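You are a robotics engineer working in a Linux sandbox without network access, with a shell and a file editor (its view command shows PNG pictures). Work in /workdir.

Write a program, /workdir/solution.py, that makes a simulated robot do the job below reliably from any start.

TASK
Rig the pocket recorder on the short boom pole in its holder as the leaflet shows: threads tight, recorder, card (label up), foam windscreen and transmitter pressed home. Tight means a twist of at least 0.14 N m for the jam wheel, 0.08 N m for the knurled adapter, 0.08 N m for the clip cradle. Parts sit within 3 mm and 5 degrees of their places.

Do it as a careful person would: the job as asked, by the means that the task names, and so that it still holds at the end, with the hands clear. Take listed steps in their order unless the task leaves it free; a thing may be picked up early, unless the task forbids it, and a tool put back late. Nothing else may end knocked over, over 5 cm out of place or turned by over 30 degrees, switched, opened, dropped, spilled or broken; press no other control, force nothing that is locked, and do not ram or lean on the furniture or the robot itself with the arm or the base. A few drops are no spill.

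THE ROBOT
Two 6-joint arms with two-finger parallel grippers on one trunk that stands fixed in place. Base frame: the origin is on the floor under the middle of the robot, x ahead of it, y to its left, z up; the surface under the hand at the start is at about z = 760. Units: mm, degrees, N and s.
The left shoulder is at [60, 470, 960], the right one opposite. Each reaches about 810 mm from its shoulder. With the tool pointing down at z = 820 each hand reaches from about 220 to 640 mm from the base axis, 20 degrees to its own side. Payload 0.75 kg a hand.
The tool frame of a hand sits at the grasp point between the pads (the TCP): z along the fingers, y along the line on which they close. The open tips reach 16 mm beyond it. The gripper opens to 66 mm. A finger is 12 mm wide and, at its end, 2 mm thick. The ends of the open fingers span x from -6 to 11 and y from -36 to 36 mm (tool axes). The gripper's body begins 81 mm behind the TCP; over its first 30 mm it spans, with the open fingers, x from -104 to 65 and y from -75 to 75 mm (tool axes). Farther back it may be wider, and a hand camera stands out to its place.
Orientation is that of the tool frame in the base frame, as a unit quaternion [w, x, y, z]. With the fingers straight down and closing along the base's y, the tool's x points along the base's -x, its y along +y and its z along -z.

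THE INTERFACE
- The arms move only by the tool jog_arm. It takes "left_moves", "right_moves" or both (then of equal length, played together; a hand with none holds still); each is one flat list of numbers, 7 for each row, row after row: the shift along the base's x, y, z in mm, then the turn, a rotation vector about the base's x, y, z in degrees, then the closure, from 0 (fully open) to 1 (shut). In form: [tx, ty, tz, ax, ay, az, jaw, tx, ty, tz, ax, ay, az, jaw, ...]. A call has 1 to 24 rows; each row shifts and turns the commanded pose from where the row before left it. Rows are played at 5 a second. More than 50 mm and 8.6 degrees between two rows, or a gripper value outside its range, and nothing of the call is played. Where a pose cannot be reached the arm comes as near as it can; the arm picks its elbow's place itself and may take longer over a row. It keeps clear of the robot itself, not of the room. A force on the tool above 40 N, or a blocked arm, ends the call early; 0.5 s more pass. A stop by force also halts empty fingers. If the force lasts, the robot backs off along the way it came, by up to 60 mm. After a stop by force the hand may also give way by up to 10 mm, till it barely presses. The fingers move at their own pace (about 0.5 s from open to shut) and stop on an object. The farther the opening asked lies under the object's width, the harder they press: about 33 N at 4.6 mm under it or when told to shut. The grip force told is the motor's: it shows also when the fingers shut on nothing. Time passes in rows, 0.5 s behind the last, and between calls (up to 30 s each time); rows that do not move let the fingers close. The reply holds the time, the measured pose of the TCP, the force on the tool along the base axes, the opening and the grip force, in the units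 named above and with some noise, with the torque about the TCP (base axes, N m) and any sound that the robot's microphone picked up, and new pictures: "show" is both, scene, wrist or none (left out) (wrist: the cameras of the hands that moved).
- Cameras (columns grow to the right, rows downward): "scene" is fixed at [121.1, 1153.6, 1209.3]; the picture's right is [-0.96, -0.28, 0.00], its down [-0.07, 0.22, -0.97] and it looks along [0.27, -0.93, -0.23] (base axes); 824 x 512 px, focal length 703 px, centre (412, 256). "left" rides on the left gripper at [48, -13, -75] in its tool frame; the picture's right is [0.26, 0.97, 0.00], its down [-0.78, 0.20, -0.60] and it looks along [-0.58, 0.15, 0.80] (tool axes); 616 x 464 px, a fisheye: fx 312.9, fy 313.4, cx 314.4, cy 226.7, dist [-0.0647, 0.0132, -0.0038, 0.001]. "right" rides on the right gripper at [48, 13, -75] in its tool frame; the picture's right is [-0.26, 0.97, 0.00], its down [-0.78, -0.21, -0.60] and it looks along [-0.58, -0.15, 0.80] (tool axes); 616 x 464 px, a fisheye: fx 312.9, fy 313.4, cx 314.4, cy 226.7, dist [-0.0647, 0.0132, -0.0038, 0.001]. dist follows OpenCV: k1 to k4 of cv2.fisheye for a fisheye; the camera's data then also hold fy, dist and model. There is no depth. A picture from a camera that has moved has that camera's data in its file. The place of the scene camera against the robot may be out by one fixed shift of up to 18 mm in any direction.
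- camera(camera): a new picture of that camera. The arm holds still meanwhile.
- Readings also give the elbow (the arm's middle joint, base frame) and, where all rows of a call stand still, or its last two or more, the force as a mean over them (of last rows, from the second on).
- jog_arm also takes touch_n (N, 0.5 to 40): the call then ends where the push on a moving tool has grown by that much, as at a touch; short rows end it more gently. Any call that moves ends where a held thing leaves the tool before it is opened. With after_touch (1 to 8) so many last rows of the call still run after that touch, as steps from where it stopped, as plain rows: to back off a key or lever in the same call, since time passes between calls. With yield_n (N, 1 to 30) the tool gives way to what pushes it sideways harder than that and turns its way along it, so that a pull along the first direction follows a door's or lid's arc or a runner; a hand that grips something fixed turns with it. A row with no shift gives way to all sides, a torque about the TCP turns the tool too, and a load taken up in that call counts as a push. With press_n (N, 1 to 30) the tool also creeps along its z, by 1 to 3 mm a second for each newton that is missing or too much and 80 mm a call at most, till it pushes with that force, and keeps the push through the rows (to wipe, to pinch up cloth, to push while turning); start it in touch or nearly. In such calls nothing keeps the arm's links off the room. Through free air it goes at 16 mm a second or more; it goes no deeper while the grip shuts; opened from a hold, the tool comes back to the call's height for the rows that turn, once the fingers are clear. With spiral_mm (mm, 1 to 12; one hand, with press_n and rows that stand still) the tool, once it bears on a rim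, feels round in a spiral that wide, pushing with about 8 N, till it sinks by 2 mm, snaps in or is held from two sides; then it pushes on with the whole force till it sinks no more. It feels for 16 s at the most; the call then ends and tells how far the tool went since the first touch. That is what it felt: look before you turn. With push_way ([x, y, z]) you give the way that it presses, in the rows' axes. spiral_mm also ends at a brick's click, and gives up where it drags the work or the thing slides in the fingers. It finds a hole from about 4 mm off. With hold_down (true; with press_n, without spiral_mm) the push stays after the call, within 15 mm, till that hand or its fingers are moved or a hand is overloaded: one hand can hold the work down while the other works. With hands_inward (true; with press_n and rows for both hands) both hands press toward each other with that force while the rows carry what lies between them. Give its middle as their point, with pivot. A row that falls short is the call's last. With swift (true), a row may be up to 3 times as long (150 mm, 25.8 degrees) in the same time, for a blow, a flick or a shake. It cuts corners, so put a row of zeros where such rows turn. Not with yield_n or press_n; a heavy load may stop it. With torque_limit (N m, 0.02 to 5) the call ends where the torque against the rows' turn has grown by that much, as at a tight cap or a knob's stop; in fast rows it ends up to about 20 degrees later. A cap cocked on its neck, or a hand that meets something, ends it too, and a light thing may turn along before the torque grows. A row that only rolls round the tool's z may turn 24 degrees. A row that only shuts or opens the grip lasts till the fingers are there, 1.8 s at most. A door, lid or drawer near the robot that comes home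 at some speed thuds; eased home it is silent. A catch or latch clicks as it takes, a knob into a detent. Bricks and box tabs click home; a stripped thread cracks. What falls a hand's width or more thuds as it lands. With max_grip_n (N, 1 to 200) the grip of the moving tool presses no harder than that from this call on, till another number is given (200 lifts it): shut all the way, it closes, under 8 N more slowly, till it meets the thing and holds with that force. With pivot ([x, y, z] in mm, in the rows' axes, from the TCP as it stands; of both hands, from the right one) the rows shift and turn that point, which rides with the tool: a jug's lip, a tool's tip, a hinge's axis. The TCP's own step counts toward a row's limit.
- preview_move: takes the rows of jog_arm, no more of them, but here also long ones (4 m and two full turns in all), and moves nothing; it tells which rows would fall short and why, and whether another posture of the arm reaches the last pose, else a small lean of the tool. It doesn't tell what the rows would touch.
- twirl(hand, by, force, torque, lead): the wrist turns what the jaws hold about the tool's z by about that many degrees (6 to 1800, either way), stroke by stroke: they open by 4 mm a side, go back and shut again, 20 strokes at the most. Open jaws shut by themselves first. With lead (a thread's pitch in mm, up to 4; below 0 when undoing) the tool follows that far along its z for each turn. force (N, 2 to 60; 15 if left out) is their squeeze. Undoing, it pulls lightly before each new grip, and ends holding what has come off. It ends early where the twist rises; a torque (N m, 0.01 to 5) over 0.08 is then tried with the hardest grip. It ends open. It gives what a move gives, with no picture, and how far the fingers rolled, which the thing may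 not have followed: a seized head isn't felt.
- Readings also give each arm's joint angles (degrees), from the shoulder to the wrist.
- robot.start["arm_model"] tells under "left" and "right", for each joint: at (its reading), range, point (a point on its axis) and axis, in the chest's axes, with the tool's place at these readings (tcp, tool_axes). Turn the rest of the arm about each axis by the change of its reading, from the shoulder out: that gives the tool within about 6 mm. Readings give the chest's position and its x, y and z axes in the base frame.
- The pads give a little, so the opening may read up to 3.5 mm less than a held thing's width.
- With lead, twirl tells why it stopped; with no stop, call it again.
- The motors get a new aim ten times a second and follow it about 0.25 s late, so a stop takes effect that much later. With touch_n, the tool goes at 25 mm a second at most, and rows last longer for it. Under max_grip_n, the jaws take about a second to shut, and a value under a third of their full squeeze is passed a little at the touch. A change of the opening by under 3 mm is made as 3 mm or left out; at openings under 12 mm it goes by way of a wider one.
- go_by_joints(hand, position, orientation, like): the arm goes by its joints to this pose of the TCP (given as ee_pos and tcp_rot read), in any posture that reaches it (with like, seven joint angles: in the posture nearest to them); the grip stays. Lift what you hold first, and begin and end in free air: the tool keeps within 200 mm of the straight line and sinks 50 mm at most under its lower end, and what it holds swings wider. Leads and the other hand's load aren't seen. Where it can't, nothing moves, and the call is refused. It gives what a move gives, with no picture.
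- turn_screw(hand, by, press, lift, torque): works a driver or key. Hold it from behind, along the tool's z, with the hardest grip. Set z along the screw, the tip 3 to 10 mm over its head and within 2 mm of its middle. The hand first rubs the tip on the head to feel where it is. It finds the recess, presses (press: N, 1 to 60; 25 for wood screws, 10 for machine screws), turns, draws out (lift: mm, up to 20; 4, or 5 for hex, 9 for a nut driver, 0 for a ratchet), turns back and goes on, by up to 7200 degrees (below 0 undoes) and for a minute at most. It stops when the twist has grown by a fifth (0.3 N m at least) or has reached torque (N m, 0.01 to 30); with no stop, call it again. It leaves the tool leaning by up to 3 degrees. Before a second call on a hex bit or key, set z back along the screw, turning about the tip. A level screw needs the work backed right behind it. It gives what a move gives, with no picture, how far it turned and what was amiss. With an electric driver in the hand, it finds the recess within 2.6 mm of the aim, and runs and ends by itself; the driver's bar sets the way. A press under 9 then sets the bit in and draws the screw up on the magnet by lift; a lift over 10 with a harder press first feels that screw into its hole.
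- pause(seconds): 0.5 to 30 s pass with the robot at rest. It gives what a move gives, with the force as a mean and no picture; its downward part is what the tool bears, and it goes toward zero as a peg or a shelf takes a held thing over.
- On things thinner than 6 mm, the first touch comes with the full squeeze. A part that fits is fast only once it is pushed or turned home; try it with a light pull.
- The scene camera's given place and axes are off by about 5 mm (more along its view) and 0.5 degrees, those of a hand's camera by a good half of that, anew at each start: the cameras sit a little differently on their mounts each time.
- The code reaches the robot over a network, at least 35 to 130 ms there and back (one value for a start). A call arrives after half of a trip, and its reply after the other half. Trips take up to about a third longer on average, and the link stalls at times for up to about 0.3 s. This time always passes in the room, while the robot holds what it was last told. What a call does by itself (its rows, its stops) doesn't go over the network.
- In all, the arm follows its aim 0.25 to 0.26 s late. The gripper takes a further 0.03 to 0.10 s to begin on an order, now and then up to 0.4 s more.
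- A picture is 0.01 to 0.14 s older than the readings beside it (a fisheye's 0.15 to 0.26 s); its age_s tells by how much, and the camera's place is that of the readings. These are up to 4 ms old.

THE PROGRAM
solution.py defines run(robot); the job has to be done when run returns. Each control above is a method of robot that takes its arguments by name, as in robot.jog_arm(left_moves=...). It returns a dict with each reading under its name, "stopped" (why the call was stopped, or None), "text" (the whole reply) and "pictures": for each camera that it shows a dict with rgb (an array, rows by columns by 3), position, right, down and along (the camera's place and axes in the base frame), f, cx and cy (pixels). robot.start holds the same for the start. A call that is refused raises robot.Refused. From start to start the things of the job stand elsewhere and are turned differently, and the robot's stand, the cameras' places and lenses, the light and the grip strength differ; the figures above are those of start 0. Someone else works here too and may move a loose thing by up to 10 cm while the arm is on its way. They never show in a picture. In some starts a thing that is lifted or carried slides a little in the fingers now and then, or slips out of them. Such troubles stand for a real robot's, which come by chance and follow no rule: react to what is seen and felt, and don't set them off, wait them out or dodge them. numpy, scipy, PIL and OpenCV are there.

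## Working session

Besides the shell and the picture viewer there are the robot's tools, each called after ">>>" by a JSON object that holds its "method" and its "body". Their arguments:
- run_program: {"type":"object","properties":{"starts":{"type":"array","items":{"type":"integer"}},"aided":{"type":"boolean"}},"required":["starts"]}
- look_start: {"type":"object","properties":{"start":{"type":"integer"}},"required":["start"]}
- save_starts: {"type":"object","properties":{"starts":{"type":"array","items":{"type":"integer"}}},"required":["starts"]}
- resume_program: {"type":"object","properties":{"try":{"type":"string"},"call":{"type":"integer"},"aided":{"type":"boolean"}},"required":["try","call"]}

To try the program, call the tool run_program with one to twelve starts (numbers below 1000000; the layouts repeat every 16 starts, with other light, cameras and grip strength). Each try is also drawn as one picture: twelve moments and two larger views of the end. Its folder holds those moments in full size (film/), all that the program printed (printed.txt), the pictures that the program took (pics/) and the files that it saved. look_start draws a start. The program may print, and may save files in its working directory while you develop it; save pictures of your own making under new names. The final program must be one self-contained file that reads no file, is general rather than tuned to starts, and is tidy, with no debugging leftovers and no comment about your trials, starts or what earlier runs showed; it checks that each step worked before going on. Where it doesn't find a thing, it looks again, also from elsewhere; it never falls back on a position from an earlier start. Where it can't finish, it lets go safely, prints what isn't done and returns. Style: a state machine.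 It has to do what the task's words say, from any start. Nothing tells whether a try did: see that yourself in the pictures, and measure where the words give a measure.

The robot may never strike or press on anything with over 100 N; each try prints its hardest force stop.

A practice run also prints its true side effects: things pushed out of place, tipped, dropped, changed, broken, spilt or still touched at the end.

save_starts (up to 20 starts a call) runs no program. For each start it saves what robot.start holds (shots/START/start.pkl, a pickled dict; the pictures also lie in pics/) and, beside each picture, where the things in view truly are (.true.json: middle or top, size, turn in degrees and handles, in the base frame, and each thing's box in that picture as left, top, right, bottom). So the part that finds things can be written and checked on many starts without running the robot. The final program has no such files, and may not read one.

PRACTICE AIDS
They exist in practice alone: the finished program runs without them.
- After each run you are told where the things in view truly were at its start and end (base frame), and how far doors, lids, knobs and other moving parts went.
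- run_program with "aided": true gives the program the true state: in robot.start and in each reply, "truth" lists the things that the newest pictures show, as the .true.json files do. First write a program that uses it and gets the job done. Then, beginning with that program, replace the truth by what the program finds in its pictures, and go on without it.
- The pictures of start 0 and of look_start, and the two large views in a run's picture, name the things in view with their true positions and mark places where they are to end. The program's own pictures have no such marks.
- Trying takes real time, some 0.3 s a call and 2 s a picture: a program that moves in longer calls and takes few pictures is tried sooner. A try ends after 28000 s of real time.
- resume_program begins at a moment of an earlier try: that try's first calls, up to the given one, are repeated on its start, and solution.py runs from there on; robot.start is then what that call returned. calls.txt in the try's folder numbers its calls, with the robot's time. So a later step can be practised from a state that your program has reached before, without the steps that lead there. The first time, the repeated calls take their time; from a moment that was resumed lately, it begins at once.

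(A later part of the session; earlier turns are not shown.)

View /workdir/pics/a.png

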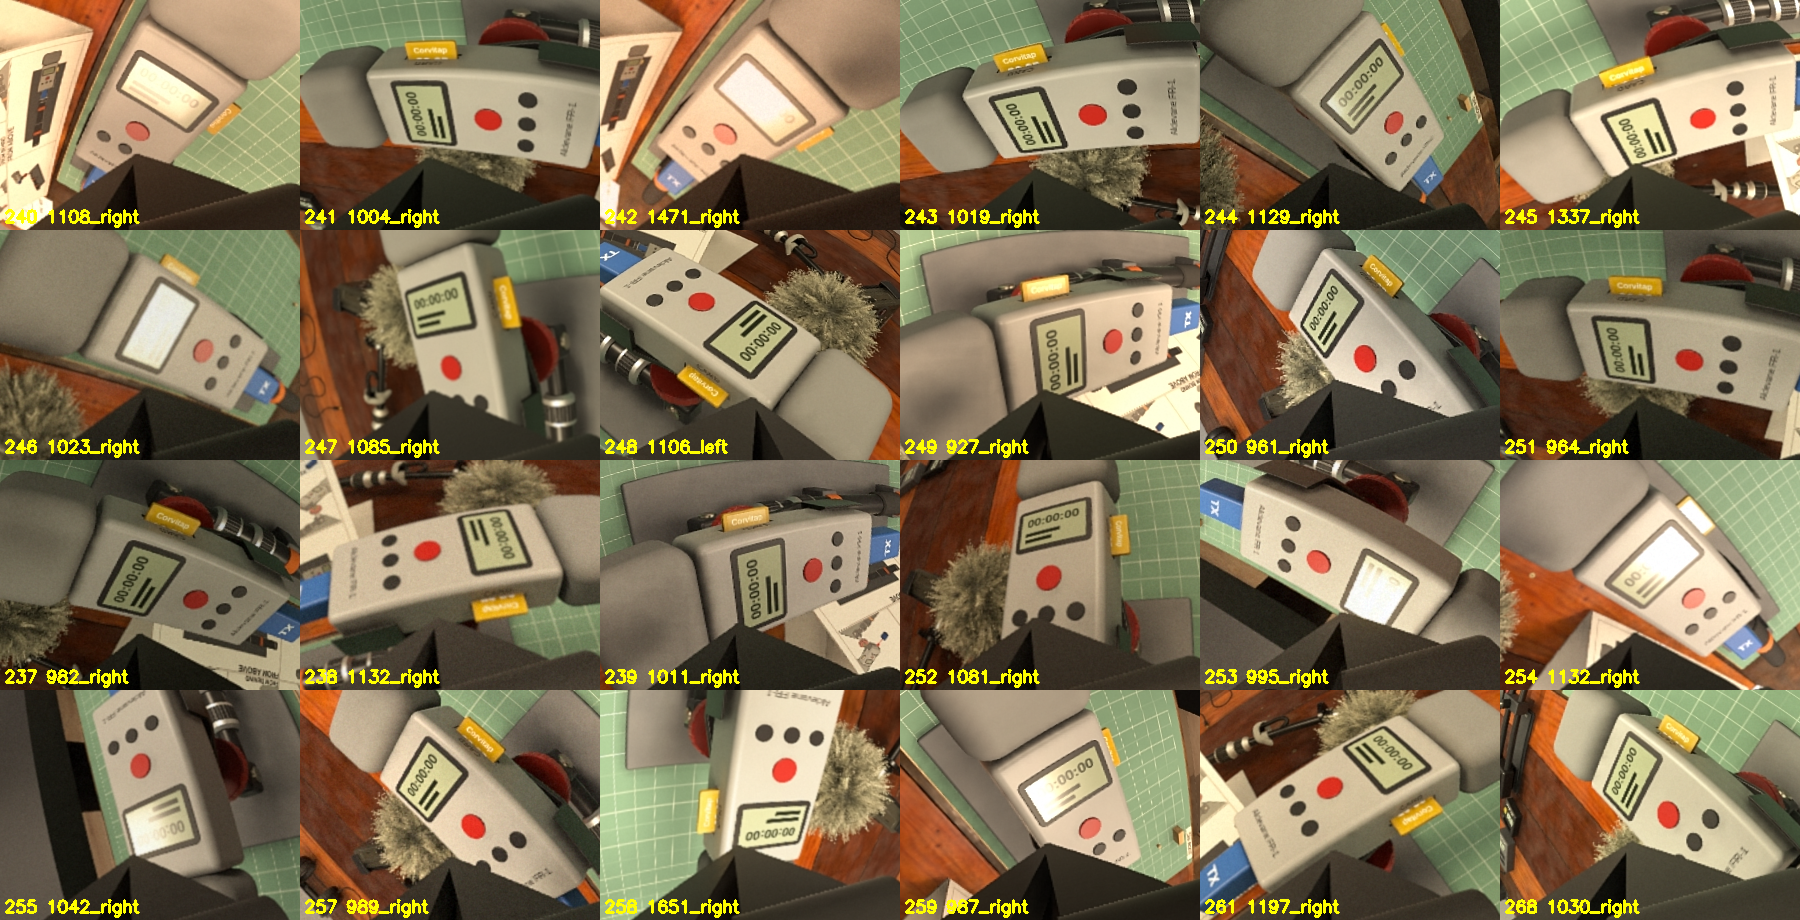

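View /workdir/pics/b.png

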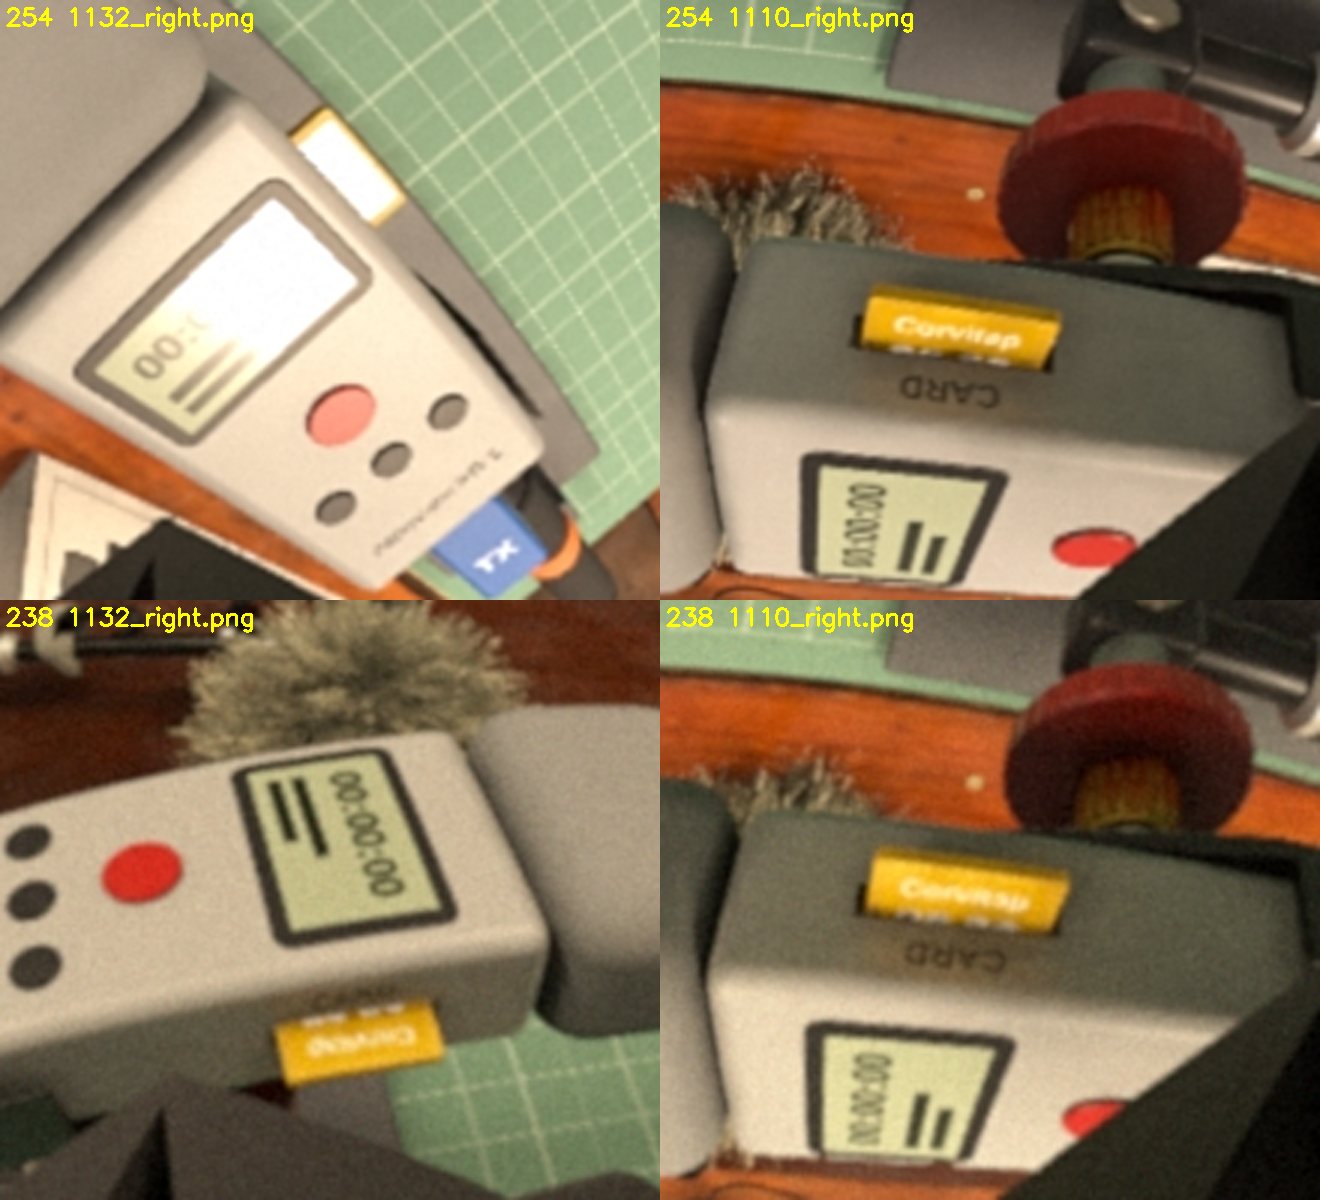

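```bash
cd /workdir; python - <<'EOF'
import glob, cv2, numpy as np, os
rows=[]
for st in ('072_start253','072_start255','071_start244'):
    fs=sorted(glob.glob(f'runs/{st}/pics/*.png'), key=lambda f:int(os.path.basename(f).split('_')[0]))
    row=[]
    for f in fs[-6:-2]:
        t=cv2.resize(cv2.imread(f)[0:260,90:470],None,fx=1.2,fy=1.2,interpolation=cv2.INTER_CUBIC)
        cv2.putText(t,st[-3:]+' '+os.path.basename(f)[:-4],(4,300),0,0.6,(0,255,255),2); row.append(t)
    rows.append(np.hstack(row))
cv2.imwrite('pics/a.png',np.vstack(rows))
EOF
cmp solution.py dev/final_071.py && echo final-in-place
```

```text
final-in-place
```

View /workdir/pics/a.png

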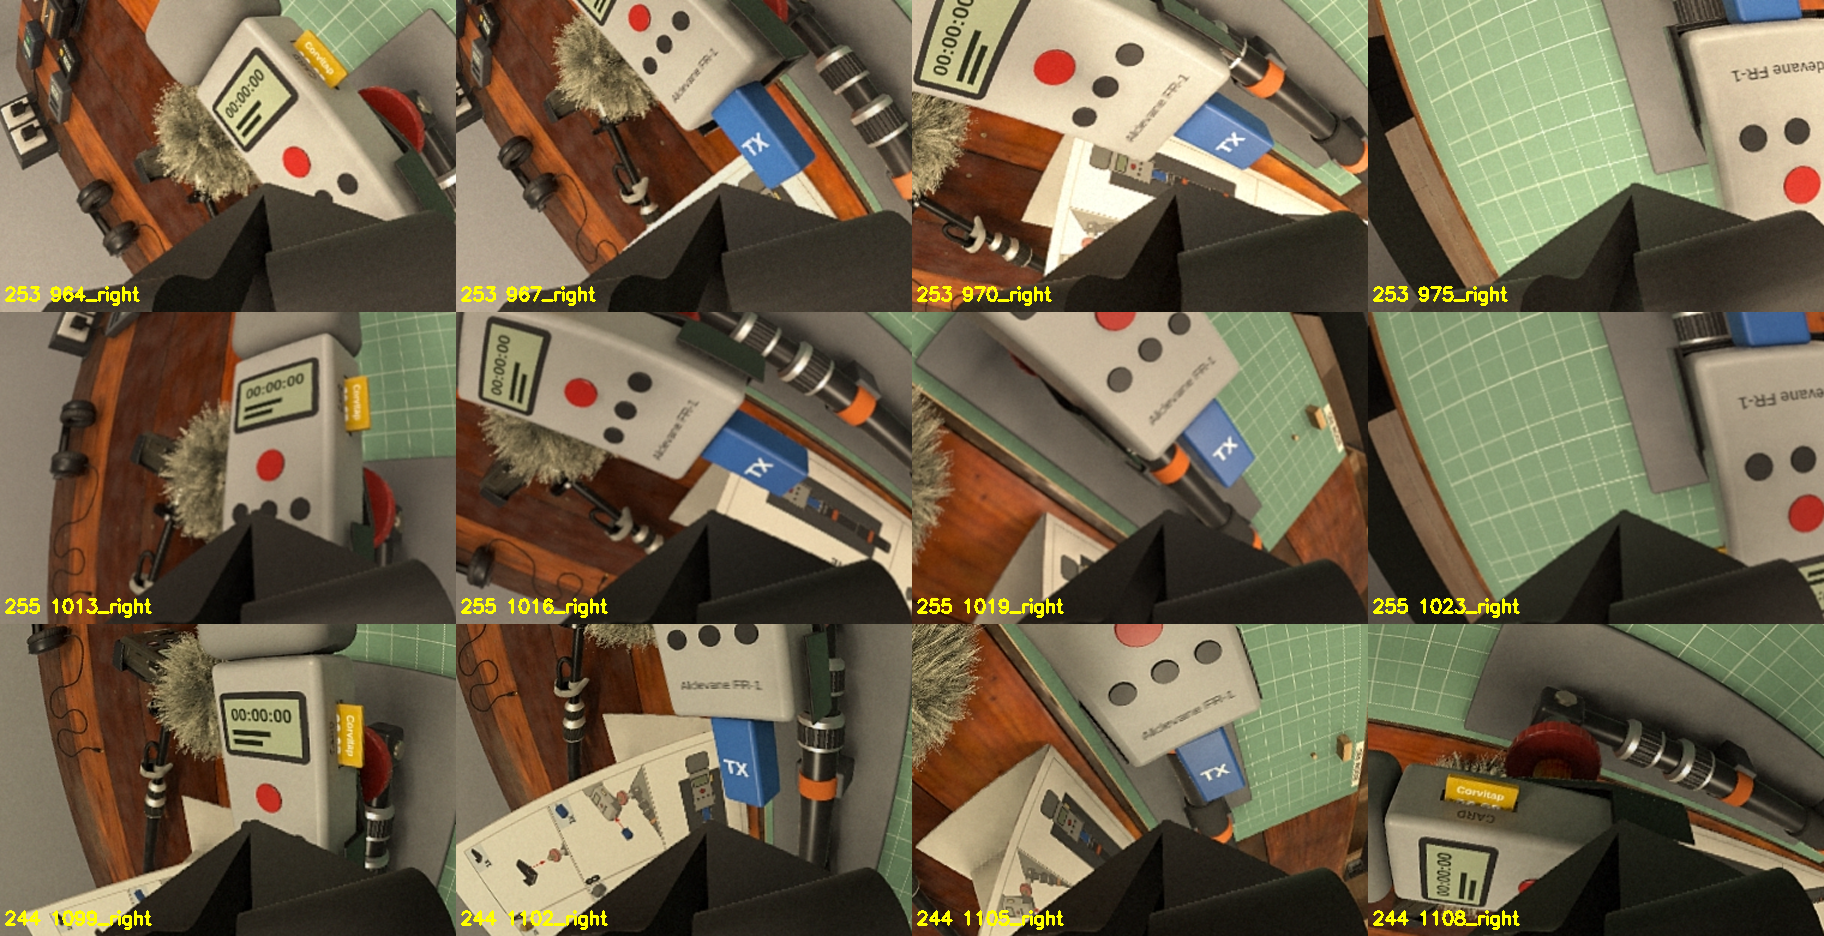

